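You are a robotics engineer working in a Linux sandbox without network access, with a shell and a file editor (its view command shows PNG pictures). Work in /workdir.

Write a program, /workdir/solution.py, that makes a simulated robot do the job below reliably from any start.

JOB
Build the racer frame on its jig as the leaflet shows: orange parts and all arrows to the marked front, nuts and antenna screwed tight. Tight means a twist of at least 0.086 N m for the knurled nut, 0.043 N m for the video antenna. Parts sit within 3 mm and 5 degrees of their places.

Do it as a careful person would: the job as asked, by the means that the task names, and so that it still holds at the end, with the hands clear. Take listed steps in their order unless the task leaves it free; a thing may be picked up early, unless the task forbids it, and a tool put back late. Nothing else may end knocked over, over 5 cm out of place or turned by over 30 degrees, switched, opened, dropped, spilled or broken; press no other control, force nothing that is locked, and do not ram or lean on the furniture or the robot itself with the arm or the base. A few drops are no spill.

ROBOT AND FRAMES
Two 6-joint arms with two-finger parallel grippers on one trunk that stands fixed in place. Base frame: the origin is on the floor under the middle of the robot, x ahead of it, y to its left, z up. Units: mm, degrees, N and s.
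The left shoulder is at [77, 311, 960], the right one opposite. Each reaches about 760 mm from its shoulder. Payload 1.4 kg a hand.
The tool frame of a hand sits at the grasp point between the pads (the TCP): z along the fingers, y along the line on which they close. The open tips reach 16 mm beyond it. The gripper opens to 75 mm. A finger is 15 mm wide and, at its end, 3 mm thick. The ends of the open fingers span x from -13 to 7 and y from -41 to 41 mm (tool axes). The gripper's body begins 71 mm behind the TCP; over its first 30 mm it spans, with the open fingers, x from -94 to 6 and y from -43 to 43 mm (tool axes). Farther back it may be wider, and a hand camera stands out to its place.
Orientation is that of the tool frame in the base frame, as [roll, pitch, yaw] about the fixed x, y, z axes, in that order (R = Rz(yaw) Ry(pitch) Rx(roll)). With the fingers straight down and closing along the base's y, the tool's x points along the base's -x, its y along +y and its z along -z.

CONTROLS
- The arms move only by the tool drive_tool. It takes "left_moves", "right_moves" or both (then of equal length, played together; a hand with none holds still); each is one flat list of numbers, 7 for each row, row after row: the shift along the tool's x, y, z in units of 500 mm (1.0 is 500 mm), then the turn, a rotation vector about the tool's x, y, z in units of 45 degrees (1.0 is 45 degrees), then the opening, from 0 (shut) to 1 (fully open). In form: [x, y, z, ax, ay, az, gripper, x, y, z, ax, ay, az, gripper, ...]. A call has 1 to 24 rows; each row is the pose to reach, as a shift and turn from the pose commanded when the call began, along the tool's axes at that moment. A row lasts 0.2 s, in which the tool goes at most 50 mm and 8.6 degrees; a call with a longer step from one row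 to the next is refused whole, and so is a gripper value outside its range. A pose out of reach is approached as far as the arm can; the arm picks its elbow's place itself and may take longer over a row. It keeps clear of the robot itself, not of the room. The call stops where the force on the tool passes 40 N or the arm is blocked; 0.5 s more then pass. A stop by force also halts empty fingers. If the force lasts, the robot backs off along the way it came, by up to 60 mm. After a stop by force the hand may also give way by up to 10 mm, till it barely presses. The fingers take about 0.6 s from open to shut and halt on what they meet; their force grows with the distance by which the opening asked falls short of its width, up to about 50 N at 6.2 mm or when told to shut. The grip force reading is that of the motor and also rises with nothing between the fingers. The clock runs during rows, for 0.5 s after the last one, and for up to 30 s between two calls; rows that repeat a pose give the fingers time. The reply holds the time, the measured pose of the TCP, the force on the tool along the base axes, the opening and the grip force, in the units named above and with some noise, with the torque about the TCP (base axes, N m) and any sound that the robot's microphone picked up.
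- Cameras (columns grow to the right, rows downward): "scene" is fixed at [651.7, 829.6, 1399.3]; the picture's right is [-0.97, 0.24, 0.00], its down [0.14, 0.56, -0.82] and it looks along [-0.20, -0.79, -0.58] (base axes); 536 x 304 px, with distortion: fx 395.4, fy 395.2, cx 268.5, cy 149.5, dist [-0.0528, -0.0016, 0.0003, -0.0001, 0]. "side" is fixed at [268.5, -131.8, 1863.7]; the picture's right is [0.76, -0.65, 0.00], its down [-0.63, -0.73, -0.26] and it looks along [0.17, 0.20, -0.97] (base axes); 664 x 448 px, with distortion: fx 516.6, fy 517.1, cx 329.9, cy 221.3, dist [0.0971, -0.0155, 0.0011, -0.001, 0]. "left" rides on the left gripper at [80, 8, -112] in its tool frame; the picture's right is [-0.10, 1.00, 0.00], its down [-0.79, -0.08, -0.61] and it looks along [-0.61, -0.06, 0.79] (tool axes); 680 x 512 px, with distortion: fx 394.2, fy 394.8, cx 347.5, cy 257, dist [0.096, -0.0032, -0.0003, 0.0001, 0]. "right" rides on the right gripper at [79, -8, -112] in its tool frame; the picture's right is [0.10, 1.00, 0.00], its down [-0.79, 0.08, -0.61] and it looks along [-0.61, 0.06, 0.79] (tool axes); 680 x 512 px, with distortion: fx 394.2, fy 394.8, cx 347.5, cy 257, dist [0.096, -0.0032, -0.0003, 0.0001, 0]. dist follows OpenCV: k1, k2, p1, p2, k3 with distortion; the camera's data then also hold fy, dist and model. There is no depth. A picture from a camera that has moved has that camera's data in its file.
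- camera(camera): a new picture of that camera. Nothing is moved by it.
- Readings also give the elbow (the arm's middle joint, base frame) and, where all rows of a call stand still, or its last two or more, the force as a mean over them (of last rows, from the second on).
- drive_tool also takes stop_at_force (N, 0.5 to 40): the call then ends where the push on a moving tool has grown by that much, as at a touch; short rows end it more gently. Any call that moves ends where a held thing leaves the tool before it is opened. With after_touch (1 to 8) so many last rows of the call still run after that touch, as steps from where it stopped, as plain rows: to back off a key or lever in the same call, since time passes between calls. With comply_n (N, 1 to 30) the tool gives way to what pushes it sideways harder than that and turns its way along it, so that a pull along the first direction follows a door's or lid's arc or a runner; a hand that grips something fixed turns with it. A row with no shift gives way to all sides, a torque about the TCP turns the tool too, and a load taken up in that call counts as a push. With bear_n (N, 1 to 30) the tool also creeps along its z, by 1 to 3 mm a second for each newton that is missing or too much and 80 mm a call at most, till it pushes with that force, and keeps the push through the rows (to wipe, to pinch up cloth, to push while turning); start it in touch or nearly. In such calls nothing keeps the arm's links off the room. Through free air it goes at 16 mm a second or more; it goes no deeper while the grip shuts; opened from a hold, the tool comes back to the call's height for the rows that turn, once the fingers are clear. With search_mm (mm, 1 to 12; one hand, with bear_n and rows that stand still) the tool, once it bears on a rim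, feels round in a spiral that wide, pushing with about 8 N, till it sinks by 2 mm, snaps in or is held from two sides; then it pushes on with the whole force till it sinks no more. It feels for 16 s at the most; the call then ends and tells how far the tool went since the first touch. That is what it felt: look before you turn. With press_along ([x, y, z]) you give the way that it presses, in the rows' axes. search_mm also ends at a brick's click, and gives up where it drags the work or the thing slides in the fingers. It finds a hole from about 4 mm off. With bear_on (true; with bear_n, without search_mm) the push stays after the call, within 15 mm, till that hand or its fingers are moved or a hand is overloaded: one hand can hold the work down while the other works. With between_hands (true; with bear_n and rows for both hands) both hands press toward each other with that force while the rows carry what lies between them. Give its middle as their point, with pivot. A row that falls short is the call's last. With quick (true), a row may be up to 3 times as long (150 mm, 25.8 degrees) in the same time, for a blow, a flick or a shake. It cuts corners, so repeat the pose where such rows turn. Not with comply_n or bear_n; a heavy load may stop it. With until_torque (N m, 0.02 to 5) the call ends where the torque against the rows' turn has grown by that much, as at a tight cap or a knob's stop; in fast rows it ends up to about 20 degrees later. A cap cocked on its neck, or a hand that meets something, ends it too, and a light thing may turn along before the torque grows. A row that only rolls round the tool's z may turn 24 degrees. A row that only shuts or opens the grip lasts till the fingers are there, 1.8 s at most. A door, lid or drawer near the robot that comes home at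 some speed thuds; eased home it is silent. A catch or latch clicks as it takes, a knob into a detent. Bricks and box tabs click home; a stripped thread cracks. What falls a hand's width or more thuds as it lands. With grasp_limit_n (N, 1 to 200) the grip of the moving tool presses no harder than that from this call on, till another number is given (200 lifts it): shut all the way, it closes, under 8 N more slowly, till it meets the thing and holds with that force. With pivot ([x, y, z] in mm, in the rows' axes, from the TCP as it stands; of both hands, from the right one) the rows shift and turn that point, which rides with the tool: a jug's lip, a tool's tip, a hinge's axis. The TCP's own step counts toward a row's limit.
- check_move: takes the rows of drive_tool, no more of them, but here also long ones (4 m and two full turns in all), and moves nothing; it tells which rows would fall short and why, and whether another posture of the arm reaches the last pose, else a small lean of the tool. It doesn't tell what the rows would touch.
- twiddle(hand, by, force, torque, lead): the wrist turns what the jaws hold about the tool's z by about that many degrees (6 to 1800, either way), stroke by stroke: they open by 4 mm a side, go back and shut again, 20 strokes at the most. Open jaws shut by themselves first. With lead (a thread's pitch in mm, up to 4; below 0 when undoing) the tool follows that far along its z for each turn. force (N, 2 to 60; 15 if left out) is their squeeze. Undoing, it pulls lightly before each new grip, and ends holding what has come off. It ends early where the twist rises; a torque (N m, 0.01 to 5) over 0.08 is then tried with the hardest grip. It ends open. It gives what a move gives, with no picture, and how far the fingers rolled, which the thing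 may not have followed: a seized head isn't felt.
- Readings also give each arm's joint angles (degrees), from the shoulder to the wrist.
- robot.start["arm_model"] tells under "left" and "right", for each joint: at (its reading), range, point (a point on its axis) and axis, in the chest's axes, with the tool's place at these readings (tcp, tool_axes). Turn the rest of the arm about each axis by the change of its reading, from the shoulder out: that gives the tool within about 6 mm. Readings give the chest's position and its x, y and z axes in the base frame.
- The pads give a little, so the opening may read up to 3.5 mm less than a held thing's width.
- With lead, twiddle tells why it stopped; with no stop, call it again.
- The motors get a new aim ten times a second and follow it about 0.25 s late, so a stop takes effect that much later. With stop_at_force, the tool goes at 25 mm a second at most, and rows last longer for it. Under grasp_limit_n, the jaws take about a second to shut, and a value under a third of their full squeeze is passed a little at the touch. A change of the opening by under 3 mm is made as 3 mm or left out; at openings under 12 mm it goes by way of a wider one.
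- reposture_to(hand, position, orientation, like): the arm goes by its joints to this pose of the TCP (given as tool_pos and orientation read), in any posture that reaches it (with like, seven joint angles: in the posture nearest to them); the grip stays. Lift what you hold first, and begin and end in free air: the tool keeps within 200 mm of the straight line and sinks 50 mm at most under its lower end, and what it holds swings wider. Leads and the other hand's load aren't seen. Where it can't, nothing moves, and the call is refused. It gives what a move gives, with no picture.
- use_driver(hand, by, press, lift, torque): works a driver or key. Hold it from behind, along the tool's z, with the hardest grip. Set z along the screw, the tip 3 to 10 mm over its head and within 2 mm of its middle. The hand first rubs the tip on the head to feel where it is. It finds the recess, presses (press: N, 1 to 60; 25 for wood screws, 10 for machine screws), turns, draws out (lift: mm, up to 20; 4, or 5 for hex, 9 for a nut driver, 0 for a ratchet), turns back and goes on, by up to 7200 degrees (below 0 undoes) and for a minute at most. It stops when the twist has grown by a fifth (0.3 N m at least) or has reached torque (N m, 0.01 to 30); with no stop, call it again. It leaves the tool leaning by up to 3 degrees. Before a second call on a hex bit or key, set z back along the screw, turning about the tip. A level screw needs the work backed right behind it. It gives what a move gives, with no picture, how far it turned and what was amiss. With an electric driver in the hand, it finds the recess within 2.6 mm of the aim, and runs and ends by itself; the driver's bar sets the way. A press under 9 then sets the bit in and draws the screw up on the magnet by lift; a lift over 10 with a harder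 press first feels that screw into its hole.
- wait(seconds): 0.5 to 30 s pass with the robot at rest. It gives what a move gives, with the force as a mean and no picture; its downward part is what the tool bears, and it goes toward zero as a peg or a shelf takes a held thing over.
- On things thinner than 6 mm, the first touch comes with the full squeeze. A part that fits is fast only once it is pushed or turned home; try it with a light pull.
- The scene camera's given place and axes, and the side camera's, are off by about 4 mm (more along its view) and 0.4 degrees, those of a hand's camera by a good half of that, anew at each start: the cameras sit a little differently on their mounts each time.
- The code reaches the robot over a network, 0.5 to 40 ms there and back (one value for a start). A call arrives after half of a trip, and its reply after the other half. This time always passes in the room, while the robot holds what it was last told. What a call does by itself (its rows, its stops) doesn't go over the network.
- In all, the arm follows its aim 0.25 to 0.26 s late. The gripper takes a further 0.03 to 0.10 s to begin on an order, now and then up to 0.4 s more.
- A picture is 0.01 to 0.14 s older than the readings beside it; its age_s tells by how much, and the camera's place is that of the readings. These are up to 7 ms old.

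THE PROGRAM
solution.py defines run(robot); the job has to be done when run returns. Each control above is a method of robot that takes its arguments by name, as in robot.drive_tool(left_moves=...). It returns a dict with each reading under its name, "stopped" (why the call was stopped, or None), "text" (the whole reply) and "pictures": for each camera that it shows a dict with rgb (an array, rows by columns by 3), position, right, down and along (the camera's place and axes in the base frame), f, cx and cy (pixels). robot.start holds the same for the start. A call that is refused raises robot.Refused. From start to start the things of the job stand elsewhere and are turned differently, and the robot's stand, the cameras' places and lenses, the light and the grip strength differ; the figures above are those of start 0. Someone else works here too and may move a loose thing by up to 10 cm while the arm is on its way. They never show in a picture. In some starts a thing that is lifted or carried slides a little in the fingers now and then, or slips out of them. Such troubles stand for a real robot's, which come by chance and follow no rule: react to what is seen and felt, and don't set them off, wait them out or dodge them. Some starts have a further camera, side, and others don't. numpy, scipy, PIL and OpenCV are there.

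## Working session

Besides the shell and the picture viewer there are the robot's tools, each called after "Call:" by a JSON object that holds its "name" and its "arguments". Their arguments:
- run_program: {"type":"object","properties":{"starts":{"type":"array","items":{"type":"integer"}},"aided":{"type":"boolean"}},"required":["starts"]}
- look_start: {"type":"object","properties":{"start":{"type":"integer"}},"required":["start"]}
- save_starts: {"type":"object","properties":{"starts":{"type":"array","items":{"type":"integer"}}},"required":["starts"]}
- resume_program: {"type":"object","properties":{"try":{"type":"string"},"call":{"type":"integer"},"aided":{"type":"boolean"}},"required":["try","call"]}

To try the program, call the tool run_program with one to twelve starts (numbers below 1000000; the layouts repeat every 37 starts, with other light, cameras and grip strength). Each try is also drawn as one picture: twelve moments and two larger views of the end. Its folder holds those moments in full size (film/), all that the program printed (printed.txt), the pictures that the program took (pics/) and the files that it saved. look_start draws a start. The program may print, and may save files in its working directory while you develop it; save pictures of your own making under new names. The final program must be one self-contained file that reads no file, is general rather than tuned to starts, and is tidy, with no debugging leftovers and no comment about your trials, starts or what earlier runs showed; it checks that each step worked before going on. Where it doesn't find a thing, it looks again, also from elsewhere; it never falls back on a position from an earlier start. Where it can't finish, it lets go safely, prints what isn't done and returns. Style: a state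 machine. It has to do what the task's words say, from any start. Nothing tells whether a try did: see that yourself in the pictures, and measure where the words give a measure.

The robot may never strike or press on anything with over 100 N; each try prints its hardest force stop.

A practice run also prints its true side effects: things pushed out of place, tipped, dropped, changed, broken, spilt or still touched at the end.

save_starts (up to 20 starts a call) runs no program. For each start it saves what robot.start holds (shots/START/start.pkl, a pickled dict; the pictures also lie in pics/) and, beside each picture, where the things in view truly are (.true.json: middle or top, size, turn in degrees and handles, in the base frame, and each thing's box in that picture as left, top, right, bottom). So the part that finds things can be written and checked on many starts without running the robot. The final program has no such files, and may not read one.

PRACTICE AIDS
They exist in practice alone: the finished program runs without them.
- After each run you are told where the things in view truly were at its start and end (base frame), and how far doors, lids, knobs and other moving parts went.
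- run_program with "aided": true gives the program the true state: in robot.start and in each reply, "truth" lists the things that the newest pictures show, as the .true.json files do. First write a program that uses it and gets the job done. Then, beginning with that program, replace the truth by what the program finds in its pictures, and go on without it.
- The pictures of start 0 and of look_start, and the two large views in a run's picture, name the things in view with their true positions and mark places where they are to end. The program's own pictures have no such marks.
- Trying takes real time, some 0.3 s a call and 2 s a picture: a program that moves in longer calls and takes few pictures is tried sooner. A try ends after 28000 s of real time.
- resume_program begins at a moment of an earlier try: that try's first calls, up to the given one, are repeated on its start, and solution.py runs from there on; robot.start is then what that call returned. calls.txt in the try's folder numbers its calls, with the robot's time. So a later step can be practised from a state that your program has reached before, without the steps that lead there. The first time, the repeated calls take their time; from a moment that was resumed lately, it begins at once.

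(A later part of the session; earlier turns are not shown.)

```bash
cd /workdir; cat src/30_vision.py
```

```text
# ---------------------------------------------------------------- pictures

def thin(rows, most):
    return rows if len(rows) <= most else rows[np.linspace(0, len(rows) - 1, most).astype(int)]


def colour_maps(rgb):
    """For each colour, how well each pixel's hue and saturation go with it (0 to 255)."""
    hue, saturation, _ = cv2.split(cv2.cvtColor(rgb, cv2.COLOR_RGB2HSV_FULL))
    hues, saturations = (np.arange(256) * 360 / 256 + 30) % 360 - 30, np.arange(256) / 255
    bands = (((10, 16, 27, 32), (0.5, 0.64, 2, 3)), ((190, 203, 232, 242), (0.2, 0.35, 2, 3)),
             ((242, 255, 305, 329), (0.22, 0.36, 2, 3)), ((95, 112, 160, 175), (0.26, 0.38, 2, 3)),
             ((-25, -12, 10, 16), (0.22, 0.42, 2, 3)), ((28, 32, 48, 58), (0.46, 0.6, 2, 3)),
             ((-50, -40, 340, 350), (-2, -1, 0.17, 0.3)), ((-50, -40, 340, 350), (-2, -1, 0.24, 0.38)),
             ((50, 75, 170, 190), (0.06, 0.12, 0.3, 0.4)), ((23, 29, 46, 58), (0.16, 0.26, 0.52, 0.64)))
    maps = []
    for pair in bands:
        tables = (np.interp(x, band, (0, 255, 255, 0)).astype(np.uint8) for x, band in zip((hues, saturations), pair))
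        maps.append(cv2.min(*(cv2.LUT(channel, table) for channel, table in zip((hue, saturation), tables))))
    maps[GREY] = cv2.min(maps[GREY], 255 - maps[MAT])
    return np.array(maps)


class Guess:
    """A pose in the camera's frame, to be fitted to the picture within a doubt (covariance).

    After the fit, share tells how much of its outline the picture shows, tint how well
    the colours agree, and exposed how much of it should be in sight at all.
    """

    def __init__(self, shape, T, doubt):
        self.shape = shape
        self.T = self.prior = T
        self.cov = self.doubt = doubt
        self.edges, self.spots = shape.edges[:0], shape.spots[:0]
        self.share = self.tint = self.exposed = 0.0
        self.evidence = None

    @property
    def quality(self):
        return self.share + 0.4 * self.tint


def facing(edges, T):
    """The edge rows of a thing at T (camera frame) that are turned to the camera."""
    sight = unit(edges[:, :3] - inv(T)[:3, 3])
    front1, front2 = ((sight * edges[:, k:k + 3]).sum(1) < 0 for k in (6, 9))
    keep = np.where(edges[:, 12] > 0, front1 != front2, front1 | front2)
    return edges[keep & (np.abs((sight * edges[:, 3:6]).sum(1)) < 0.985)]


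def facing_spots(spots, T):
    return spots[(unit(spots[:, :3] - inv(T)[:3, 3]) * spots[:, 3:6]).sum(1) < -0.12]


class View:
    """One picture with its lens, and the means to find edge models in it."""

    BINS = 8

    def __init__(self, picture):
        self.rgb = np.ascontiguousarray(picture["rgb"])
        self.height, self.width = self.rgb.shape[:2]
        self.focal = np.array([picture["f"], picture.get("fy", picture["f"])])
        self.centre = np.array([picture["cx"], picture["cy"]])
        self.dist = np.asarray(picture.get("dist", np.zeros(5)), float)
        axes = np.column_stack([picture["right"], picture["down"], picture["along"]])
        u, _, vt = np.linalg.svd(axes)
        self.given = pose(picture["position"], u @ vt)
        self.smooth = cv2.GaussianBlur(self.rgb.astype(np.float32), (0, 0), 0.7)
        self.fingers, self.balls = [], np.zeros((0, 4))
        self._maps = {}
        self._colours = None
        steps = np.linalg.norm(self.smooth[2::3, 2::3] - self.smooth[:-2:3, :-2:3], axis=2)
        self.grain = max(1.0, float(np.percentile(steps, 35)))

    def project(self, points):
        depth = np.maximum(points[..., 2], 1.0)
        x, y = np.clip(points[..., 0] / depth, -2, 2), np.clip(points[..., 1] / depth, -2, 2)
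        k1, k2, p1, p2 = self.dist[:4]
        r = x * x + y * y
        gain = 1 + r * (k1 + k2 * r)
        u = x * gain + 2 * p1 * x * y + p2 * (r + 2 * x * x)
        v = y * gain + 2 * p2 * x * y + p1 * (r + 2 * y * y)
        return np.stack([u, v], -1) * self.focal + self.centre

    def rays(self, pixels):
        K = np.array([[self.focal[0], 0, self.centre[0]], [0, self.focal[1], self.centre[1]], [0, 0, 1]])
        flat = cv2.undistortPoints(np.asarray(pixels, float).reshape(-1, 1, 2), K, self.dist)[:, 0]
        return np.column_stack([flat, np.ones(len(flat))])

    def within(self, points, border=4):
        uv = self.project(points)
        return ((points[..., 2] > 30) & (uv[..., 0] > border) & (uv[..., 0] < self.width - border)
                & (uv[..., 1] > border) & (uv[..., 1] < self.height - border))

    def uncovered(self, points, bodies):
        keep = self.within(points) & ~behind_balls(points, self.balls)
        keep[keep] = ~hidden(points[keep], self.fingers, 0.8)
        keep[keep] = ~hidden(points[keep], bodies)
        return keep

    def sight(self, guess, bodies):
        """Picks the edges and spots of a guess that this picture should show."""
        T = guess.T
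        edges, spots = facing(guess.shape.edges, T), facing_spots(guess.shape.spots, T)
        rows = np.vstack([edges[:, :3], spots[:, :3]])
        own = self.within(apply(T, rows))
        if own.any():
            own = ~hidden(apply(T, rows), [(guess.shape, T)])
        keep = own.copy()
        keep[own] = self.uncovered(apply(T, rows[own]), bodies)
        guess.edges, guess.spots = edges[keep[:len(edges)]], spots[keep[len(edges):]]
        guess.exposed = len(guess.edges) / max(1, own[:len(edges)].sum())

    def outline(self, edges, T):
        """Pixels of the edge rows, and their unit normals in the picture."""
        points = apply(T, edges[:, :3])
        uv = self.project(points)
        along = unit(self.project(points + 0.1 * edges[:, 3:6] @ T[:3, :3].T) - uv)
        return uv, along[:, ::-1] * [1, -1]

    def contrast(self, step, brightness):
        return step / (self.grain + 0.03 * brightness + 1.0)

    def edge_map(self, blur):
        """For each direction, how near each pixel is to such an edge; clutter counts less from afar."""
        if 0 not in self._maps:
            gx, gy = (cv2.Sobel(self.smooth, cv2.CV_32F, *d, scale=0.25) for d in ((1, 0), (0, 1)))
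            ones = np.ones((1, 3), np.float32)
            xx, yy, xy = (cv2.transform(g, ones) for g in (gx * gx, gy * gy, gx * gy))
            size, angle = cv2.cartToPolar(xx - yy, 2 * xy)
            strength = self.contrast(np.sqrt(size), cv2.transform(self.smooth, ones / 3))
            strength = np.clip((strength - 1.2) / 3.5, 0, 1)
            maps = [strength * np.clip(np.cos(angle - np.float32(2 * math.pi * k / self.BINS)), 0, 1) ** 2
                    for k in range(self.BINS)]
            self._maps[0] = (255 * np.array(maps)).astype(np.uint8)
        if blur not in self._maps:
            disc = cv2.getStructuringElement(cv2.MORPH_ELLIPSE, (2 * blur - 1,) * 2)
            maps = np.array([cv2.blur(cv2.dilate(m, disc), (2 * blur + 1,) * 2) for m in self._maps[0]])
            if blur > 4:
                maps = np.clip(maps - np.float32(0.7) * maps.mean(0, dtype=np.float32), 0, 255).astype(np.uint8)
            self._maps[blur] = maps
        return self._maps[blur]

    def lookup(self, maps, layer, uv):
        u = np.clip(uv[..., 0] + 0.5, 0, self.width - 1).astype(np.int32)
        v = np.clip(uv[..., 1] + 0.5, 0, self.height - 1).astype(np.int32)
        return maps[layer, v, u] / np.float32(255)

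    def layers(self, edges, T):
        normal = self.outline(edges, T)[1]
        return np.round(np.arctan2(normal[:, 1], normal[:, 0]) / math.pi * self.BINS).astype(int) % self.BINS

    def sweep(self, shape, T, shifts, blur):
        """Agreement with the picture of a thing at T, slid by each of some pixel shifts."""
        edges, spots = thin(facing(shape.edges, T), 110), thin(facing_spots(shape.spots, T), 50)
        at_edges, at_spots = (self.project(apply(T, rows[:, :3])) + shifts[:, None] for rows in (edges, spots))
        return (self.lookup(self.edge_map(blur), self.layers(edges, T), at_edges).mean(1)
                + self.lookup(self.colours(), spots[:, 6].astype(int), at_spots).mean(1))

    def peaks(self, colour, radius, most):
        """The middles of the strongest patches of a colour that are about so many pixels wide."""
        small = cv2.resize(self.colours()[colour], None, fx=0.5, fy=0.5, interpolation=cv2.INTER_AREA)
        dense = cv2.GaussianBlur(small.astype(np.float32), (0, 0), max(0.7, radius / 4))
        size = 2 * max(1, int(radius / 2)) + 1
        v, u = np.nonzero((dense >= cv2.dilate(dense, np.ones((size, size)))) & (dense > 28))
        order = np.argsort(-dense[v, u])[:400]
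        return self.distinct(2.0 * np.column_stack([u, v])[order] + 0.5, np.eye(2), radius, most).reshape(-1, 2)

    def scores(self, edges, spots, T, twists, blur):
        """Agreement with the picture of the poses T * twists."""
        w = twists[:, 3:]
        angle = np.linalg.norm(w, axis=1)[:, None, None] + 1e-9
        K = np.cross(np.eye(3), w[:, None, :]) / angle
        R = (T[:3, :3] @ (np.eye(3) + np.sin(angle) * K + (1 - np.cos(angle)) * K @ K)).astype(np.float32)
        t = apply(T, twists[:, :3]).astype(np.float32)[:, None]

        def pixels(rows):
            return self.project(rows[:, :3].astype(np.float32) @ R.transpose(0, 2, 1) + t)

        score = self.lookup(self.edge_map(blur), self.layers(edges, T), pixels(edges)).mean(1)
        if len(spots):
            tint = self.lookup(self.colours(), spots[:, 6].astype(int), pixels(spots)).mean(1)
            score = score + tint * min(1, 0.15 * blur + 0.2)
        return score

    def search(self, edges, spots, T, cov, count=600, keep=3):
        """The best few poses within a covariance, from rounds of ever finer random tries."""
        cells = np.column_stack([self.project(apply(T, edges[:, :3])) // 9, self.layers(edges, T) // 2])
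        sparse = thin(edges[np.sort(np.unique(cells, axis=0, return_index=True)[1])], 160)
        edges, spots = thin(edges, 160), thin(spots, 60)
        root = np.linalg.cholesky(cov)
        J = self.jacobian(edges, T, None).reshape(-1, 6)
        reach = math.sqrt(np.mean((J @ root) ** 2) * 6)
        precision = J.T @ J / len(J)
        white = RNG.standard_normal((count, 6))
        white[0] = 0
        blurs = [b for b in (16, 8, 4, 2, 1) if b <= max(1, reach / 1.5)]
        for blur in blurs + [1]:
            value = np.concatenate([self.scores(sparse if blur > 4 else edges, spots, T, w @ root.T, blur)
                                    for w in np.array_split(white, 1 + len(white) // 600)])
            order = np.argsort(-value + 0.002 * (white ** 2).sum(1))
            best = self.distinct(white[order], root.T @ precision @ root, blur, 12)
            local = np.linalg.cholesky(np.linalg.inv(4 * np.eye(6) + 3 * root.T @ precision @ root / blur ** 2))
            white = np.vstack([best, np.repeat(best, 30, 0) + RNG.standard_normal((30 * len(best), 6)) @ local.T])
        return [T @ untwist(root @ w) for w in self.distinct(best, root.T @ precision @ root, 2, keep)]

    @staticmethod
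    def distinct(ranked, metric, pixels, most):
        chosen = []
        while len(ranked) and len(chosen) < most:
            chosen.append(ranked[0])
            d = ranked - ranked[0]
            ranked = ranked[((d @ metric) * d).sum(1) > (0.7 * pixels) ** 2]
        return np.array(chosen)

    def jacobian(self, edges, T, normal):
        """Pixel motion of the edge rows for a twist of T: along normals, or both ways."""
        if normal is None:
            return np.stack([self.jacobian(edges, T, np.tile(n, (len(edges), 1))) for n in np.eye(2)], 1)
        p = apply(T, edges[:, :3])
        depth = np.maximum(p[:, 2:], 1.0)
        g = np.column_stack([normal, -(normal * p[:, :2] / depth).sum(1)]) * self.focal[0] / depth @ T[:3, :3]
        return np.column_stack([g, np.cross(edges[:, :3], g)])

    def crossings(self, uv, normal, reach):
        """Where edges cross each normal within reach: offsets, and their strength (0 to 1)."""
        offsets = np.arange(-reach - 2, reach + 3)
        profile = 0
        for side in (-1.2, 0, 1.2):
            at = (uv + side * normal[:, ::-1] * [1, -1])[:, None] + offsets[:, None] * normal[:, None]
            profile = profile + cv2.remap(self.smooth, at.astype(np.float32), None, cv2.INTER_LINEAR,
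                                          borderMode=cv2.BORDER_REPLICATE) / 3
        step = np.linalg.norm(profile[:, 2:] - profile[:, :-2], axis=2)
        a, b, c = step[:, :-2], step[:, 1:-1], step[:, 2:]
        strength = np.clip((self.contrast(b, profile[:, 2:-2].mean(2)) - 1.0) / 3.5, 0, 1)
        strength *= (b >= a) & (b > c)
        return offsets[2:-2] + np.clip((c - a) / (2 * (2 * b - a - c) + 1e-6), -0.5, 0.5), strength

    def matches(self, edges, T, scale):
        """For each edge row: its normal, the way to the likeliest edge, and a weight."""
        uv, normal = self.outline(edges, T)
        offset, strength = self.crossings(uv, normal, int(2 * scale) + 2)
        weight = strength / (1 + (offset / scale) ** 2) ** 2
        i = np.arange(len(uv)), weight.argmax(1)
        offset, weight = offset[i], weight[i]
        if scale < 2 and len(uv) > 4:
            found = uv + offset[:, None] * normal
            rivals = cKDTree(uv).query(found, 4)[1]
            gaps = np.abs(((found[:, None] - uv[rivals]) * normal[rivals]).sum(2))
            parallel = np.abs((normal[rivals] * normal[:, None]).sum(2)) > 0.97
            close = np.linalg.norm(found[:, None] - uv[rivals], axis=2) < 4
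            weight = weight * ~(parallel & close & (gaps < np.abs(offset)[:, None] - 0.4)).any(1)
        return normal, offset, weight

    def refine(self, guess, scales):
        """Moves a guess onto the picture's edges, against its prior."""
        edges = thin(guess.edges, 500)
        if len(edges) < 6:
            return
        stiffness, trust = np.linalg.inv(guess.doubt), 4 / max(2.0, len(edges) / 80)
        for scale in scales:
            normal, offset, weight = self.matches(edges, guess.T, scale)
            strength = weight * (1 + (offset / scale) ** 2) ** 2
            J = self.jacobian(edges, guess.T, normal)
            away, step = twist(inv(guess.prior) @ guess.T), np.zeros(6)
            for _ in range(4):
                weight = trust * strength / (1 + ((offset - J @ step) / scale) ** 2) ** 2
                information = J.T @ (J * weight[:, None])
                step = np.linalg.solve(information + stiffness, J.T @ (weight * offset) - stiffness @ away)
            guess.T = guess.T @ untwist(step)
        guess.cov = np.linalg.inv(information + stiffness)
        guess.evidence = information, J.T @ (weight * (offset - J @ step))
        guess.share = float(np.mean(np.sqrt(strength) * (np.abs(offset - J @ step) < 1.1)))
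        if len(guess.spots):
            uv = self.project(apply(guess.T, guess.spots[:, :3]))
            guess.tint = float(self.lookup(self.colours(), guess.spots[:, 6].astype(int), uv).mean())

    def testimony(self, guess):
        """What a fit tells of its pose (information, pull), allowing for its edges' common bias."""
        points = apply(guess.T, guess.edges[:, :3])
        middle = points.mean(0)
        ray, distance = unit(middle), norm(middle)
        across = unit(np.cross([0, 1, 0], ray))
        axes = np.column_stack([across, np.cross(ray, across), ray])
        size = 1 + np.linalg.det(np.cov((points @ axes[:, :2]).T) + np.eye(2)) ** 0.25
        bias = 0.05 + 0.2 * distance / self.focal[0]
        common = spread(bias * np.array([1, 1, distance / size]), bias / size / DEG * np.array([1.5, 1.5, 0.7]))
        information, pull = (0.5 * part for part in guess.evidence)
        damping = np.linalg.inv(np.eye(6) + information @ carry(common, inv(guess.T) @ pose(middle, axes)))
        return damping @ information, damping @ pull

    def locate(self, guess, bodies, count=500, keep=2, cov=None):
        """Searches and fits a guess, within its own doubt or another covariance."""
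        cov = guess.doubt if cov is None else cov
        if len(guess.edges) < 12:
            return guess
        tries = []
        for T in self.search(guess.edges, guess.spots, guess.T, cov, count, keep):
            trial = Guess(guess.shape, guess.T, cov)
            trial.T, trial.edges, trial.spots, trial.exposed = T, guess.edges, guess.spots, guess.exposed
            if bodies is not None:
                self.sight(trial, bodies)
            self.refine(trial, (2.0, 1.2, 0.8))
            away = twist(inv(trial.prior) @ trial.T)
            tries.append((trial.quality - 0.002 * away @ np.linalg.solve(cov, away), trial))
        return max(tries, key=lambda t: t[0])[1]

    def colours(self):
        if self._colours is None:
            self._colours = colour_maps(self.smooth.astype(np.uint8))
        return self._colours
```

```bash
cd /workdir; cat src/60_world.py
```

```text
# ---------------------------------------------------------------- the bench as it is known

MAT_LEVEL = -11.0
SEEN_WELL, SEEN_BADLY = 0.55, 0.36


def on_board(points, margin=0.0):
    x, y = np.asarray(points)[..., 0], np.asarray(points)[..., 1]
    return (np.abs(x + 30) < 150 + margin) & (np.abs(y) < 340 + margin)


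def ground(points, margin=0.0):
    return np.where(on_board(points, margin), 0.0, MAT_LEVEL)


def support(points, margin=0.0):
    """The level of the highest fixed top under any of some points."""
    x, y = points[:, 0], points[:, 1]
    tops = [top for x0, x1, middle, top in RAILS
            if ((x > x0 - margin) & (x < x1 + margin) & (np.abs(y - middle) < 4 + margin)).any()]
    return max(tops, default=ground(points, margin).max())


def doubt_about(T, point, mm, degrees):
    """Covariance in T's own frame of shifts and turns along the world's axes about its point."""
    return carry(spread(np.array(mm), np.array(degrees)), inv(T) @ pose(apply(T, point)))


def find_board(robot):
    """The board's pose in the base frame, from the fixed cameras."""
    shape = Shape()
    shape.add(board_shape(), np.eye(4))
    shape.add(base_shape(), np.eye(4))
    shape.edges = np.vstack([shape.edges[shape.edges[:, 2] < 0.1], shape.edges[shape.edges[:, 2] > 0.1][::6]])
    shape.spots = np.vstack([shape.spots[shape.spots[:, 6] >= MAT], shape.spots[shape.spots[:, 6] < MAT][::5]])
    best = None
    for name in ("scene", "side"):
        if name not in robot.start["pictures"]:
            continue
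        view = View(robot.start["pictures"][name])
        guess = Guess(shape, inv(view.given) @ shift(520, 0, 740), spread(np.array([80, 100, 10]), np.array([0.3, 0.3, 3])))
        view.sight(guess, [])
        guess = view.locate(guess, [], 8000, 4)
        if best is None or guess.quality > best[0]:
            best = guess.quality, view.given @ guess.T
    note('board', best[0], twist(best[1]))  #D
    return best[1]


class World:
    """The board, the parts and the two arms: one Kalman filter, fed by the hands' pictures."""

    def __init__(self, robot):
        self.robot = robot
        self.board = board_shape()
        self.kinds = all_kinds()
        counts = dict(orange=2, blue=2, nut=4)
        self.things = [Thing(kind) for key, kind in self.kinds.items() for _ in range(counts.get(key, 1))]
        self.frame = Thing(Kind("bottom plate", base_shape(), GREY, 30, [], [((0, 0, 99), (0,), 1, (1,), 0)], []))
        leaflet = [(145 + 0.7 * z, y, z - 11) for y in range(-270, 271, 15) for z in range(0, 271, 15)]
        tray = [(x, y, 15) for x in range(135, 270, 15) for y in range(240, 390, 15)]
        rim = [(-180, y, 0) for y in range(-340, 341, 3)] + [(x, y, 0) for x in range(-180, 121, 3) for y in (-340, 340)]
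        self.fixtures = np.vstack([self.board.cloud(self.board.solids[1:]), leaflet, tray, rim])
        place = find_board(robot)
        self.arms = left, right = [Arm(robot, hand, place) for hand in ("left", "right")]
        left.other, right.other = right, left
        self.estimates = [left, right, self.frame] + self.things
        ends = np.cumsum([estimate.SIZE for estimate in self.estimates])
        self.cov = np.zeros((ends[-1], ends[-1]))
        for estimate, end in zip(self.estimates, ends):
            estimate.join(self.cov, end - estimate.SIZE)
        self.frame.T, self.frame.goal = np.eye(4), np.eye(4)
        self.disturb()

    def lying(self):
        return [thing for thing in [self.frame] + self.things if thing.lying]

    def missing(self):
        return [thing for thing in self.things if thing.T is None]

    def mounted(self):
        return [thing for thing in self.lying() if thing.goal is not None]

    def disturb(self, tilt=0.15):
        """Allows for what a touch may have done to the frame and the parts on it."""
        H = np.zeros((len(self.cov), 6))
        for thing in self.mounted():
            H[thing.at] = adjoint(inv(thing.T) @ shift(z=19))
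            thing.loosen(doubt_about(thing.T, thing.kind.middle, [0.2, 0.2, 0.1], [0.2, 0.2, 0.4]) * (thing is not self.frame))
        self.cov += H @ spread(np.array([0.4, 0.4, 0.1 + 0.25 * tilt]), np.array([tilt, 0.4 * tilt, 0.3])) @ H.T

    def obstacles(self, but=()):
        return np.vstack([self.fixtures] + [apply(t.T, t.kind.cloud) for t in self.lying() if t not in but])

    def placed(self, thing):
        """The pose of a thing (None: of the board) in the world, and how all the errors move it."""
        H = np.zeros((6, len(self.cov)))
        if thing is None:
            return np.eye(4), H
        H[:, thing.at] = np.eye(6)
        if not thing.holder:
            return thing.T, H
        tool, J = thing.holder.model(thing.holder.read)
        H[:, thing.holder.at] = adjoint(inv(thing.T)) @ J
        return tool @ thing.T, H

    def expected(self, arm, thing):
        """The same in the frame of an arm's camera."""
        T, H = self.placed(thing)
        tool, J = arm.model(arm.read)
        H[:, arm.at] -= adjoint(inv(T) @ tool) @ J
        return inv(tool @ arm.mount) @ T, H

    def look(self, *arms, wanted=None):
        """Takes a picture with each of some arms and learns from them. Gives each thing's best fit."""
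        views = [arm.picture() for arm in arms]
        for arm in self.arms:
            arm.age()
        for thing in self.things:
            if thing.T is not None:
                thing.loosen(doubt_about(thing.T, thing.kind.middle, [0.1, 0.1, 0.1], [0.1, 0.1, 0.1]) * (4 if thing.holder else 1))
        fits = {}
        for arm, view in zip(arms, views):
            for thing, guess in self.study(arm, view, wanted).items():
                if len(guess.edges) > 11 and guess.share > getattr(fits.get(thing), "share", 0):
                    fits[thing] = guess
        return fits

    def study(self, arm, view, wanted):
        """Fits the board and all things to one picture."""
        T, H = self.expected(arm, None)
        board = Guess(self.board, T, H @ self.cov @ H.T)
        other = arm.other
        view.fingers = arm.finger_bodies(inv(arm.mount)) + other.finger_bodies(T @ other.tool)
        balls = other.balls(other.tool[None], other.opening)[0, :-4]
        view.balls = np.column_stack([apply(T, balls[:, :3]), balls[:, 3]])
        places = {thing: self.placed(thing) for thing in [self.frame] + self.things if thing.T is not None}
        guesses = {thing: Guess(thing.kind.shape, T @ P, thing.cov if thing is arm.held else H @ self.cov @ H.T)
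                   for thing, (P, H) in places.items() if view.within(apply(T @ P, thing.kind.middle), -150)}
        free = {thing: guess for thing, guess in guesses.items() if thing is not arm.held}

        def bodies(but=None):
            return [(g.shape, g.T) for g in (board, *guesses.values()) if g is not but]

        def sight_all():
            for g in (board, *guesses.values()):
                view.sight(g, bodies(g))

        sight_all()
        if not self.place_camera(view, board, [g for thing, g in free.items() if thing.lying]):
            note('  camera not placed', arm.hand)  #D
            if np.trace(board.doubt[3:, 3:]) > (1.0 * DEG) ** 2:
                film(view, [board, *guesses.values()], arm, self)  #D
                return {}
        for thing, guess in free.items():
            guess.T = guess.prior = board.T @ places[thing][0]
        view.fingers[2:] = other.finger_bodies(board.T @ other.tool)
        if np.abs(np.subtract(*(view.project(apply(B, arm.tool[:3, 3] * [1, 1, 0])) for B in (board.T, T)))).max() > 5:
            sight_all()
        board.prior, board.doubt = board.T, board.cov
        view.refine(board, (1.2, 0.8))
        for thing, guess in guesses.items():
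            slack = carry(board.doubt, inv(places[thing][0])) * (thing in free)
            guesses[thing] = fit = self.follow(view, thing, guess, slack, bodies(guess),
                                               thing is wanted or thing is self.frame or bool(thing.holder))
            if thing is self.frame and fit.share > SEEN_WELL:
                for rider in set(self.mounted()[1:]) & set(guesses):
                    guesses[rider].T = fit.T @ inv(guess.T) @ guesses[rider].T
        gone = [thing for thing, g in guesses.items() if self.gone(thing, g, thing is wanted)
                or thing is wanted and thing.goal is None and not thing.holder and g.exposed > 0.6
                and self.mistaken(view, thing.kind, g, bodies(g))]
        shown = {thing: g for thing, g in {None: board, **guesses}.items()
                 if g.evidence and g.share > SEEN_BADLY and len(g.edges) > 11 and thing not in gone}
        self.learn(arm, view, shown)
        board.T, H = self.expected(arm, None)
        board.cov = H @ self.cov @ H.T
        note('look', arm.hand, 'board', board.share, len(board.edges), 'moved', twist(inv(T @ arm.tool) @ board.T @ arm.tool) * [1, 1, 1, 57, 57, 57], ' '.join(f'{t.kind.name[:5]}:{g.share:.2f}/{g.tint:.1f}/{len(g.edges)}' for t, g in guesses.items() if len(g.edges) > 11))  #D
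        for thing in gone:
            note('  gone', thing.kind.name)  #D
            del guesses[thing]
            thing.lose()
        for thing in self.missing():
            guess = self.find(view, board, thing, bodies(), thing is wanted)
            if guess:
                guesses[thing] = guess
        film(view, [board, *guesses.values()], arm, self)  #D
        return guesses

    def learn(self, arm, view, fits):
        """The filter's update with the fits in one picture."""
        if not fits:
            return
        informations, pulls = zip(*(view.testimony(guess) for guess in fits.values()))
        information, total = block_diag(*informations), np.zeros(len(self.cov))
        for _ in range(3):
            poses, H = zip(*(self.expected(arm, thing) for thing in fits))
            H = np.vstack(H)
            away = np.concatenate([twist(inv(T) @ guess.T) for T, guess in zip(poses, fits.values())])
            gain = self.cov @ H.T @ np.linalg.inv(np.eye(len(H)) + information @ H @ self.cov @ H.T)
            step = gain @ (np.concatenate(pulls) + information @ (away + H @ total)) - total
            total = total + step
            for estimate in self.estimates:
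                estimate.correct(step[estimate.at])
        cov = self.cov - gain @ information @ H @ self.cov
        self.cov[:] = (cov + cov.T) / 2
        for thing, guess in fits.items():
            if thing:
                thing.near = min(thing.near, norm(apply(guess.T, thing.kind.middle)))

    @staticmethod
    def place_camera(view, board, guesses):
        """Searches the camera's pose with all that lies on the board as one rigid thing."""
        scene = Guess(board.shape, board.T, board.doubt)
        scene.edges = np.vstack([board.edges] + [move_edges(g.edges[::2], inv(board.T) @ g.T) for g in guesses])
        scene.spots = np.vstack([board.spots] + [move_spots(g.spots[::3], inv(board.T) @ g.T) for g in guesses])
        if len(scene.edges) < 30:
            return False
        turns = math.sqrt(np.trace(board.doubt[3:, 3:])) / DEG
        fit = None
        for widen in (1, 0.2, 2.5):
            other = view.locate(scene, None, int(np.clip(4000 * turns ** 1.5, 500, 16000)), 3, 1.6 * widen * board.doubt)
            fit = other if fit is None or other.share > fit.share else fit
            if fit.share > 0.62:
                break
        if fit.share < (0.5 if turns > 1 else 0.3):
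            return False
        board.T, board.cov = fit.T, 3 * fit.cov
        return True

    @staticmethod
    def follow(view, thing, guess, slack, bodies, matters):
        """Brings a guess onto its thing, searching wider if it matters and isn't there."""
        cov = guess.doubt + slack + carry(spread(0.2, 0.2), pose(thing.kind.middle))
        fit = view.locate(guess, None, 300 if matters else 120, 2 if matters else 1, 2 * cov)
        if fit.share < (0.6 if matters else SEEN_BADLY) and len(guess.edges) > 25:
            wide = carry(spread(3, 6), pose(guess.edges[:, :3].mean(0)))
            other = view.locate(guess, bodies, 3000, 3, cov + wide)
            if other.share > max(fit.share + 0.1, SEEN_WELL - 0.05) and len(other.edges) > 0.6 * len(fit.edges):
                note('  jumped', thing.kind.name, fit.share, other.share, twist(inv(guess.T) @ other.T) * [1, 1, 1, 57, 57, 57])  #D
                thing.loosen(wide)
                return other
        return fit

    @staticmethod
    def mistaken(view, kind, guess, bodies):
        """Whether the kind that looks much like this one fits the place better."""
        if not kind.rival or len(guess.edges) < 25:
            return False
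        fits = [Guess(k.shape, guess.T, spread(0.5, 0.5)) for k in (kind, kind.rival)]
        for fit in fits:
            view.sight(fit, bodies)
            view.refine(fit, (1.2, 0.8))
        return fits[1].quality > fits[0].quality + 0.02

    @staticmethod
    def gone(thing, guess, wanted):
        if thing.holder or thing.goal is not None or len(guess.edges) < 25:
            return False
        if wanted:
            return guess.exposed > 0.3 and guess.quality < 0.65
        return guess.exposed > 0.7 and guess.share < SEEN_BADLY and guess.quality < 0.5

    def find(self, view, board, thing, bodies, thorough):
        """Looks all over a picture for a thing whose place isn't known."""
        kind = thing.kind
        best = None
        for rests in (kind.rests[:kind.usual], kind.rests[kind.usual:] if thorough else []):
            for T in self.candidates(view, board, kind, rests, bodies):
                guess = self.fit_resting(view, board, kind, T, bodies)
                if guess and (best is None or guess.quality > best.quality):
                    best = guess
            if best and best.quality > 0.95:
                break
        if best is None or best.share < SEEN_WELL or best.quality < 0.8:
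            return None
        T = inv(board.T) @ best.T
        thing.set(T, 3 * best.cov + carry(board.cov, inv(T)) + carry(spread(0.3, 0.3), pose(kind.middle)))
        thing.near = norm(apply(best.T, kind.middle))
        note('  found', kind.name, T[:3, 3], 'yaw', heading(T), 'lean', lean(T), 'share', best.share, best.tint, best.exposed, 'dist', thing.near)  #D
        return best

    def candidates(self, view, board, kind, rests, bodies):
        """The few poses that best match patches of the kind's colour which nothing explains."""
        eye = inv(board.T)

        def on_level(pixel, z):
            ray = eye[:3, :3] @ view.rays(pixel)[0]
            return eye[:3, 3] + ray * (z - eye[2, 3]) / min(ray[2], -1e-3)

        scale = view.focal[0] / min(400, norm(on_level(view.centre * [1, 0.5], 0) - eye[:3, 3]))
        taken = [apply(t.T, t.kind.cloud[::7]) for t in self.lying() if kind.colour in t.kind.shape.spots[:, 6]]
        taken = cKDTree(np.vstack(taken + [self.fixtures[:1]])[:, :2])
        found = []
        for pixel in view.peaks(kind.colour, kind.patch * scale, 30) if rests else ():
            point = on_level(pixel, kind.anchor[2])
            seen = apply(board.T, point[None])
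            if (not on_board(point, 110) or point[0] > 150 or norm(seen) > 520 or taken.query(point[:2])[0] < 5
                    or not view.uncovered(seen, [body for body in bodies if body[0] is not self.board][-1:])[0]):
                continue
            reach = view.focal[0] / norm(seen) * max(3, 0.5 * kind.patch)
            blur = 2 if reach < 9 else 4
            steps = np.arange(-reach, reach + 1, 0.8 * blur)
            shifts = np.array(list(itertools.product(steps - steps.mean(), repeat=2)))
            for rest in rests:
                anchor = apply(rest, kind.anchor)
                z = support(point + level(circle(kind.radius / 2, 16), 0)) + anchor[2]
                upright = lean(rest) < 1
                for yaw in range(0, max(1, kind.twin) if upright else 360, 6 if kind.radius > 45 else 10):
                    lie = turn(z=yaw) @ pose(-anchor) @ rest
                    scores = view.sweep(kind.shape, board.T @ pose(on_level(pixel, z)) @ lie, shifts, blur)
                    found.append((scores.max(), pose(on_level(pixel + shifts[scores.argmax()], z)) @ lie))
        chosen = []
        for score, T in sorted(found, key=lambda f: -f[0]):
            if len(chosen) < 3 and score > max(0.75, 0.85 * max(f[0] for f in found)) and all(
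                    norm(apply(T, kind.middle) - apply(C, kind.middle)) > 8 or angle_between(T, C) > 25 for C in chosen):
                chosen.append(T)
        return chosen

    def fit_resting(self, view, board, kind, T, bodies):
        """Fits a thing near T: flat on a known level if that agrees, else perched anyhow."""
        def fitted(T, mm, degrees, count):
            guess = Guess(kind.shape, board.T @ T, doubt_about(T, kind.middle, mm, degrees))
            view.sight(guess, bodies)
            return view.locate(guess, bodies, count, 2)

        def on_level(T, z):
            eye, middle = inv(board.T)[:3, 3], apply(T, kind.middle)
            rise = z - apply(T, kind.cloud)[:, 2].min()
            return pose((middle - eye) * rise / (middle - eye)[2]) @ T

        best = fitted(T, [3, 3, 3], [0.3, 0.3, 4], 500)
        if best.exposed < 0.55:
            return None
        rough = inv(board.T) @ best.T
        middle = apply(rough, kind.middle)
        lies = [(z, on_level(rough, z)) for z in (MAT_LEVEL, 0, 7, 8)]
        lies = [T for z, T in lies if z in (support(apply(T, kind.cloud), m) for m in (-3, 1))]
        if best.share > SEEN_BADLY and lies:
            best = max((fitted(T, [1, 1, 0.3], [0.3, 0.3, 1.5], 100) for T in lies), key=lambda g: g.quality)
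        if best.share < 0.7 and kind.radius > 10:
            perched = fitted(T, [4, 4, 5], [11, 11, 8], 4000)
            if perched.share > best.share + 0.07:
                best = perched
        if self.mistaken(view, kind, best, bodies):
            return None
        cloud = apply(inv(board.T) @ best.T, kind.cloud[::3])
        others = [t for t in self.lying() if norm(apply(t.T, t.kind.middle) - middle) < t.kind.radius + kind.radius]
        overlap = max((np.mean(cKDTree(apply(t.T, t.kind.cloud)).query(cloud)[0] < 3) for t in others), default=0)
        return best if best.exposed > 0.55 and len(best.edges) > 20 and overlap < 0.25 else None
```

```bash
cd /workdir; cat src/70_plan.py
```

```text
# ---------------------------------------------------------------- planning

OUTER_TIP, INNER_TIP, STUD = 62.5, 49.5, np.array([32.93, 0, 38.5])
REGRASP_COST = 5.0
ARMS_APART = 50


def raised(T, mm):
    return shift(z=mm) @ T


def hand_clearance(tool, opening, obstacles, rises=(0,)):
    """The hand's least distance from the obstacles, at each of some heights over a pose."""
    local = apply(inv(tool), obstacles)
    up, out = tool[2, :3], []
    middle = local - up * np.mean(rises)
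    reach = np.abs(up) * np.ptp(rises) + 22
    local = local[(np.abs(middle[:, 0]) < 100 + reach[0]) & (np.abs(middle[:, 1]) < 68 + reach[1])
                  & (middle[:, 2] < 16 + reach[2])]
    for rise in rises:
        out.append(hand_distance(local - up * rise, opening).min(initial=22))
    return np.array(out)


def pin_tips(thing, seat):
    """For each hole of a thing the tip of its pin, and how far over its seat it meets that."""
    holes = apply(seat, thing.kind.holes)
    far = np.abs(holes[:, :2]).max(1)
    tips = np.where(far > 45, 20 + STUD[2], np.where(far > 21, OUTER_TIP, INNER_TIP))
    return np.column_stack([holes[:, :2], tips]), tips - holes[:, 2]


def entry_height(thing, seat):
    """How far over its seat a thing meets its first and its last pin."""
    heights = pin_tips(thing, seat)[1]
    return heights.max(), heights.min()


class Station:
    """One place where a thing may lie, and what each arm and grasp would cost there."""

    def __init__(self, thing, T, arms, grasps, widths, obstacles, seat=False, extra=0.0):
        self.thing, self.T, self.arms, self.widths, self.seat = thing, T, arms, widths, seat
        self.obstacles, self.extra, self.details = obstacles, extra, {}
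        self.poses = T @ thing.kind.twins
        self.tools = tools = self.poses[:, None] @ grasps
        self.slack = 1.0 * (np.arange(len(grasps)) >= len(thing.kind.grasps))
        top = entry_height(thing, T)[0] + 5 if seat else 10
        slant = np.degrees(np.arccos(np.clip(-tools[..., 2, 2], -1, 1)))
        cost = (np.maximum(slant - 15, 0) / 30) ** 2 + 1.5 * np.maximum(tools[..., 2, 0], 0)
        cost = cost + seat * 0.5 * np.maximum(slant - 44, 0)
        corners = np.array([hand_corners(w + 8) for w in widths])
        corners = np.einsum("knij,ncj->knci", tools[..., :3, :3], corners) + tools[..., None, :3, 3]
        over = corners[..., 2] - ground(corners, 3)
        tips, rest = over[..., [0, 1, 6, 7]].min(-1), over[..., [2, 3, 4, 5, 8, 9, 10, 11]].min(-1)
        cost = cost + np.where((tips < -0.9) | (rest < 8), np.inf, 1.2 * np.maximum(1.5 - tips, 0) ** 2)
        cost = cost + 6 * np.abs(tools[..., 2, 1])
        self.cost = np.array([cost] * len(arms))
        for i, arm in enumerate(arms):
            room = np.inf
            for height in (0, top):
                q, left = arm.joints(shift(z=height) @ tools)
                room = np.minimum(room, np.minimum(left, 0.7 * (q[..., 2] / DEG - 35) + self.slack * 3))
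            self.cost[i] += np.where(room < 1.5, np.inf, 4 * np.exp(-np.maximum(room, 0) / 7))

    def check(self, arm, twin, grasp):
        """Tests one hold for collisions, once. Tells whether that had been done before."""
        if (twin, grasp) in self.details:
            return True
        tool, width = self.tools[twin, grasp], self.widths[grasp]
        slack = self.slack[grasp]
        if self.seat:
            first, last = entry_height(self.thing, self.T)
            rises = np.r_[0, np.arange(1.5, first + 14, 2.5)]
            gaps = np.minimum(*(hand_clearance(tool, w, self.obstacles, rises) for w in (width, width + 5)))
            gaps = np.minimum.accumulate(gaps[::-1])[::-1] + slack
            costs = np.where((gaps > 0.8) & (rises <= max(0, last - 5)), 0.2 * rises + 5 / np.maximum(gaps, 0.1) ** 1.5, np.inf)
            cost, detail = costs.min(), rises[costs.argmin()]
        else:
            around = np.vstack([self.obstacles, apply(self.poses[twin], self.thing.kind.cloud)])
            openings = (width + 13, width + 7)
            gaps = [hand_clearance(tool, w, around, (0, 4, 9, 15, 23, 33)).min() for w in openings]
            gap = min(max(gaps), hand_clearance(tool, width, self.obstacles)[0] + 0.7) + slack
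            cost, detail = 5 / gap ** 1.5 if gap > 0.8 else np.inf, openings[int(np.argmax(gaps))]
        self.details[twin, grasp] = detail
        self.cost[:, twin, grasp] += cost
        return False


class Move:
    """One carry: which arm takes the thing how, and where it brings it."""

    def __init__(self, cost, arm, grasp, source, target):
        self.cost, self.arm, self.grasp = cost, arm, grasp
        self.tool, self.opening = source
        self.station, twin = target
        self.place, self.detail = self.station.poses[twin], self.station.details[twin, grasp]


def free_places(world, thing, obstacles):
    """Poses on bare parts of the board where a thing could be put down for a new grasp."""
    kind = thing.kind
    taken = np.vstack([obstacles[obstacles[:, 2] > 0.5, :2], circle(75, 40), circle(105, 60) * [1, 0.9]])
    taken = np.vstack([taken, circle(40, 20)])
    cell, corner = 2.0, np.array([-200.0, -360.0])
    free = on_board(np.stack(np.meshgrid(np.arange(170) * cell + corner[0], np.arange(360) * cell + corner[1],
                                         indexing="ij"), -1), 4).astype(np.uint8)
    i = ((taken - corner) / cell).round().astype(int)
    i = i[((i >= 0) & (i < free.shape)).all(1)]
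    free[i[:, 0], i[:, 1]] = 0
    room = cv2.distanceTransform(cv2.erode(free, np.ones((2, 2), np.uint8)), cv2.DIST_L2, 5) * cell
    grid = np.array(list(itertools.product(range(-160, 101, 10), range(-320, 321, 10))), float)
    now = thing.holder.tool @ thing.T if thing.holder else thing.T
    hubs = np.array([apply(now, kind.middle)[:2], (-120, 135), (0, 135), (-120, -140), (-120, -250), (-140, 0)])
    rests = [rest for i, rest in enumerate(kind.rests) if i == 0 or norm(rest[2, :3] - now[2, :3]) < 0.5
             or i < kind.usual and lean(now) > 45 or not kind.twin and lean(now) > 45]
    for rest in rests:
        for yaw in range(0, max(1, kind.twin) if lean(rest) < 1 else 360, 15):
            lie = turn(z=yaw) @ pose(-apply(rest, kind.middle) * [1, 1, 0]) @ rest
            i = ((grid[:, None] + apply(lie, thin(kind.cloud, 70))[:, :2] - corner) / cell).round().astype(int)
            gaps = room[np.clip(i[..., 0], 0, 169), np.clip(i[..., 1], 0, 359)].min(1)
            value = np.where(gaps < 7, 1e6, 8 * np.maximum(16 - gaps, 0))
            for k in {int(np.argmin(value + np.linalg.norm(grid - hub, axis=1))) for hub in hubs}:
                if gaps[k] >= 7:
                    yield shift(*grid[k]) @ lie, value[k] / 60 + (kind.colour == RED and not kind.twin and lean(rest) < 1)


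def plan(world, thing, seat, shun=()):
    """The first carry of the cheapest way to get a thing onto its seat (None: out of the way)."""
    kind = thing.kind
    obstacles = world.obstacles(but=[thing])
    arms, grasps, widths, costs = world.arms, kind.grasps, kind.widths, kind.costs
    if thing.holder:
        grasps, widths, costs = np.concatenate([grasps, [inv(thing.T)]]), np.r_[widths, thing.width], np.r_[costs, 0]

    def station(T, **more):
        return Station(thing, T, arms, grasps, widths, obstacles, **more)

    hold = np.full((2, len(grasps)), np.inf)
    if thing.holder:
        source = None
        hold[arms.index(thing.holder), -1] = 0
    else:
        source = station(thing.T)
        for i, arm in enumerate(arms):
            now = arm.tool
            if norm(now[:3, 3] - apply(thing.T, kind.middle)) < 130:
                source.cost[i] += 0.15 * (3 - np.einsum("knij,ij->kn", source.tools[..., :3, :3], now[:3, :3])) ** 0.5 * 4 - 0.8
            for tool in shun:
                source.cost[i] += 3 * (np.abs(source.tools[..., :3, :3] - tool[:3, :3]).max((-1, -2)) < 0.3)
    goals = [station(seat, seat=True)] if seat is not None else []
    move = cheapest(source, hold, [], goals, costs) if goals else None
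    if move is None or move.cost > REGRASP_COST + 4:
        stops = [station(T, extra=extra) for T, extra in free_places(world, thing, obstacles)]
        move = cheapest(source, hold, stops, goals, costs) if goals else cheapest(source, hold, [], stops, costs)
    return move


def cheapest(source, hold, stops, goals, costs):
    """Searches chains of up to four carries; collisions are tested only along the best one."""
    stations = stops + goals
    if not goals:
        return None
    table = np.array([s.cost.min(1) for s in stations])
    extras = np.array([s.extra for s in stations])
    for _ in range(2500):
        holds = [source.cost.min(1) + costs if source else hold]
        reached = []
        for _ in range(4 if stops else 1):
            total = (table + holds[-1]).reshape(len(table), -1)
            reached.append((total.min(1) + extras, total.argmin(1)))
            if stops:
                again = table[:len(stops)] + (reached[-1][0][:len(stops)] + REGRASP_COST)[:, None, None]
                holds.append(again.min(0) + costs)
                reached[-1] += (again.argmin(0),)
        ends = np.array([r[0][len(stops):] for r in reached])
        depth, goal = np.unravel_index(ends.argmin(), ends.shape)
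        if not np.isfinite(ends.min()):
            return None
        at, tested = len(stops) + goal, True
        for layer in range(depth, -1, -1):
            arm, grasp = np.unravel_index(reached[layer][1][at], hold.shape)
            target = stations[at]
            before = reached[layer - 1][2][arm, grasp] if layer else None
            twins = []
            for index, place in ((at, target), (before, stations[before] if layer else source)):
                if place:
                    twins.append(int(place.cost[arm, :, grasp].argmin()))
                    tested &= place.check(arm, twins[-1], grasp)
                    if index is not None:
                        table[index] = place.cost.min(1)
            at = before
        if tested:
            start = (source.tools[twins[1], grasp], source.details[twins[1], grasp]) if source else (None, None)
            return Move(ends.min(), target.arms[arm], grasp, start, (target, twins[0]))
    return None


def within_reach(arm, tool):
    """The pose itself, or the nearest one toward (or away from) the shoulder that the arm reaches."""
    inward = unit((arm.stand[:3, 3] - tool[:3, 3]) * [1, 1, 0])
    ways = np.array([pose(inward * mm) @ tool for mm in sorted(range(-60, 200, 4), key=abs)])
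    room = arm.joints(ways)[1]
    return ways[np.argmax(room > 0.5)] if room.max() > 0.5 else None


def eased(length, step):
    """Shares of a way, slow at both ends, none longer than step."""
    count = max(1, math.ceil(1.45 * length / step))
    t = (np.arange(count) + 1) / count
    return 0.2 * t + 0.8 * (1 - np.cos(math.pi * t)) / 2


def straight(A, B, step=20):
    return [blend(A, B, t) for t in eased(max(norm(B[:3, 3] - A[:3, 3]), 4 * angle_between(A, B)), step)]


def swing(arm, A, B):
    """From A to B by the joints, but never lower than along a straight slope."""
    qa, qb = (backward(arm.reading(T))[0] for T in (A, B))
    length = max(norm(B[:3, 3] - A[:3, 3]) * 1.1, 5.6 * angle_between(A, B), 5 * np.abs(qb - qa).max() / DEG)
    path = []
    for t in eased(length, 42):
        T = arm.true(forward(qa + (qb - qa) * t)[0])
        higher = within_reach(arm, raised(T, max(0, A[2, 3] + (B[2, 3] - A[2, 3]) * t - T[2, 3])))
        path.append(T if higher is None else higher)
    return path[:-1] + [B]


def route(world, arm, goal, shy=True):
    """A way to a pose, as low as keeps the hand and its load clear (if shy, of the other arm too)."""
    start, obstacles = arm.tool, world.obstacles()
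    tree = cKDTree(obstacles) if arm.held else None
    opening = max(arm.opening, arm.grip * OPEN)

    def gap(T):
        points = apply(T, hand_corners(opening))
        least = hand_clearance(T, opening, obstacles)[0]
        if arm.held:
            load = apply(T @ arm.held.T, arm.held.kind.cloud[::4])
            points = np.vstack([points, load])
            least = min(least, tree.query(load, distance_upper_bound=22)[0].min())
        return min(least, (points[:, 2] - ground(points, 10)).min())

    best = None
    ends = min(gap(start), gap(goal), 8)
    apart = min(arm.spacing([start, goal], opening).min() - 5, ARMS_APART)
    top = max(start[2, 3], goal[2, 3])
    for height in (None, top, top + 15, top + 30, top + 50, top + 80, top + 120, top + 170):
        a, b = (T if height is None else within_reach(arm, raised(T, height - T[2, 3])) for T in (start, goal))
        if a is None or b is None:
            continue
        up, over, down = straight(start, a), swing(arm, a, b), straight(b, goal)
        need = 14 if norm(a[:3, 3] - b[:3, 3]) > 25 or angle_between(a, b) > 12 else ends - 1
        dense = [T for A, B in zip([a] + over, over) for T in between(A, B, 16, 7)]
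        spare = min(min(gap(T) for T in dense) - need, min(gap(T) for T in up + down) - ends + 2,
                    (arm.spacing(up + dense + down, opening).min() - apart) * shy)
        if best is None or spare > best[0]:
            best = spare, up * (a is not start) + over + down * (b is not goal)
        if spare >= 0:
            break
    note('  route', arm.hand, 'to', goal[:3, 3], 'spare', best[0], 'height', height, 'rows', len(best[1]))  #D
    return best[1]


def viewpoint(arm, target, distance):
    """A reachable pose from which the hand's camera sees a point, clear of the fingers."""
    ray = arm.mount[:3, 3] + distance * arm.mount[:3, :3] @ unit([0, -0.3, 1])
    bearing = math.degrees(math.atan2(*(np.asarray(target)[:2] - arm.stand[:2, 3])[::-1]))
    options = [(abs(tilt - 5) / 20 + abs(yaw) / 60, hand_pose(target, yaw, tilt) @ pose(-ray))
               for tilt in range(-20, 51, 5) for yaw in (0, bearing / 2, bearing)]
    room = arm.joints(np.array([T for _, T in options]))[1]
    value = np.array([cost for cost, _ in options]) + np.maximum(8 - room, 0)
    return options[value.argmin()][1] if room[value.argmin()] > 0 else None


def lookouts(world, arm, work, points):
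    """Poses from which the idle arm's camera sees some points while the other hand works there, best first."""
    worker, target = arm.other, points.mean(0)
    rays = [mm * unit([u, v, 1]) for mm in (190, 240, 300, 370) for u in (-0.42, 0, 0.42) for v in (-0.33, -0.08)]
    turned = np.array([hand_pose(target, yaw, tilt) for yaw in range(-150, 151, 15) for tilt in range(0, 61, 10)])
    tools = np.concatenate([[arm.tool]] + [turned @ pose(-apply(arm.mount, ray)) for ray in rays])
    room = arm.joints(tools)[1]
    tools, room = (a[(room > 1) & (tools[:, 2, 3] > 55) & ((tools @ arm.mount)[:, 2, 3] > 85)] for a in (tools, room))
    cameras = tools @ arm.mount
    sight = target - cameras[:, :3, 3]
    own = unit(target - (work[0] @ worker.mount)[:3, 3])
    apart = arm.spacing(tools, OPEN, np.array(work))
    cost = (np.linalg.norm(sight, axis=1) / 110 + 2.5 * (unit(sight) @ own) ** 2 + 12 * (unit(sight)[:, 2] + 0.55) ** 2
            + 1.5 * np.exp(-room / 6) + np.maximum(75 - apart, 0) / 25
            + np.minimum(np.linalg.norm(tools[:, :3, 3] - arm.tool[:3, 3], axis=1), 100) / 200)
    balls, obstacles = worker.balls(work[0][None], worker.opening)[0, :-4], world.obstacles()
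    options = []
    for i in np.flatnonzero(apart > ARMS_APART)[np.argsort(cost[apart > ARMS_APART])][:150]:
        if len(options) > 8 and cost[i] > min(options)[0] + 0.5:
            break
        T = inv(cameras[i])
        seen = apply(T, points)
        fingers = worker.finger_bodies(T @ work[0]) + arm.finger_bodies(inv(arm.mount), OPEN)
        lost = (hidden(seen, fingers, 1) | behind_balls(seen, np.column_stack([apply(T, balls[:, :3]), balls[:, 3]]))
                | (np.abs(seen[:, :2]) > seen[:, 2:] * [0.75, 0.55]).any(1))
        if hand_clearance(tools[i], OPEN, obstacles)[0] > 20:
            options.append((cost[i] + 5 * lost.mean(), i))
    i = min(options)[1] if options else 0  #D
    note('  lookout', arm.hand, tdesc(tools[i]), 'sight', sight[i], 'cos', float(unit(sight[i]) @ own), 'cost', min(options, default=[0])[0], cost[i], 'apart', apart[i], len(options))  #D
    return [tools[i] for _, i in sorted(options)]
```

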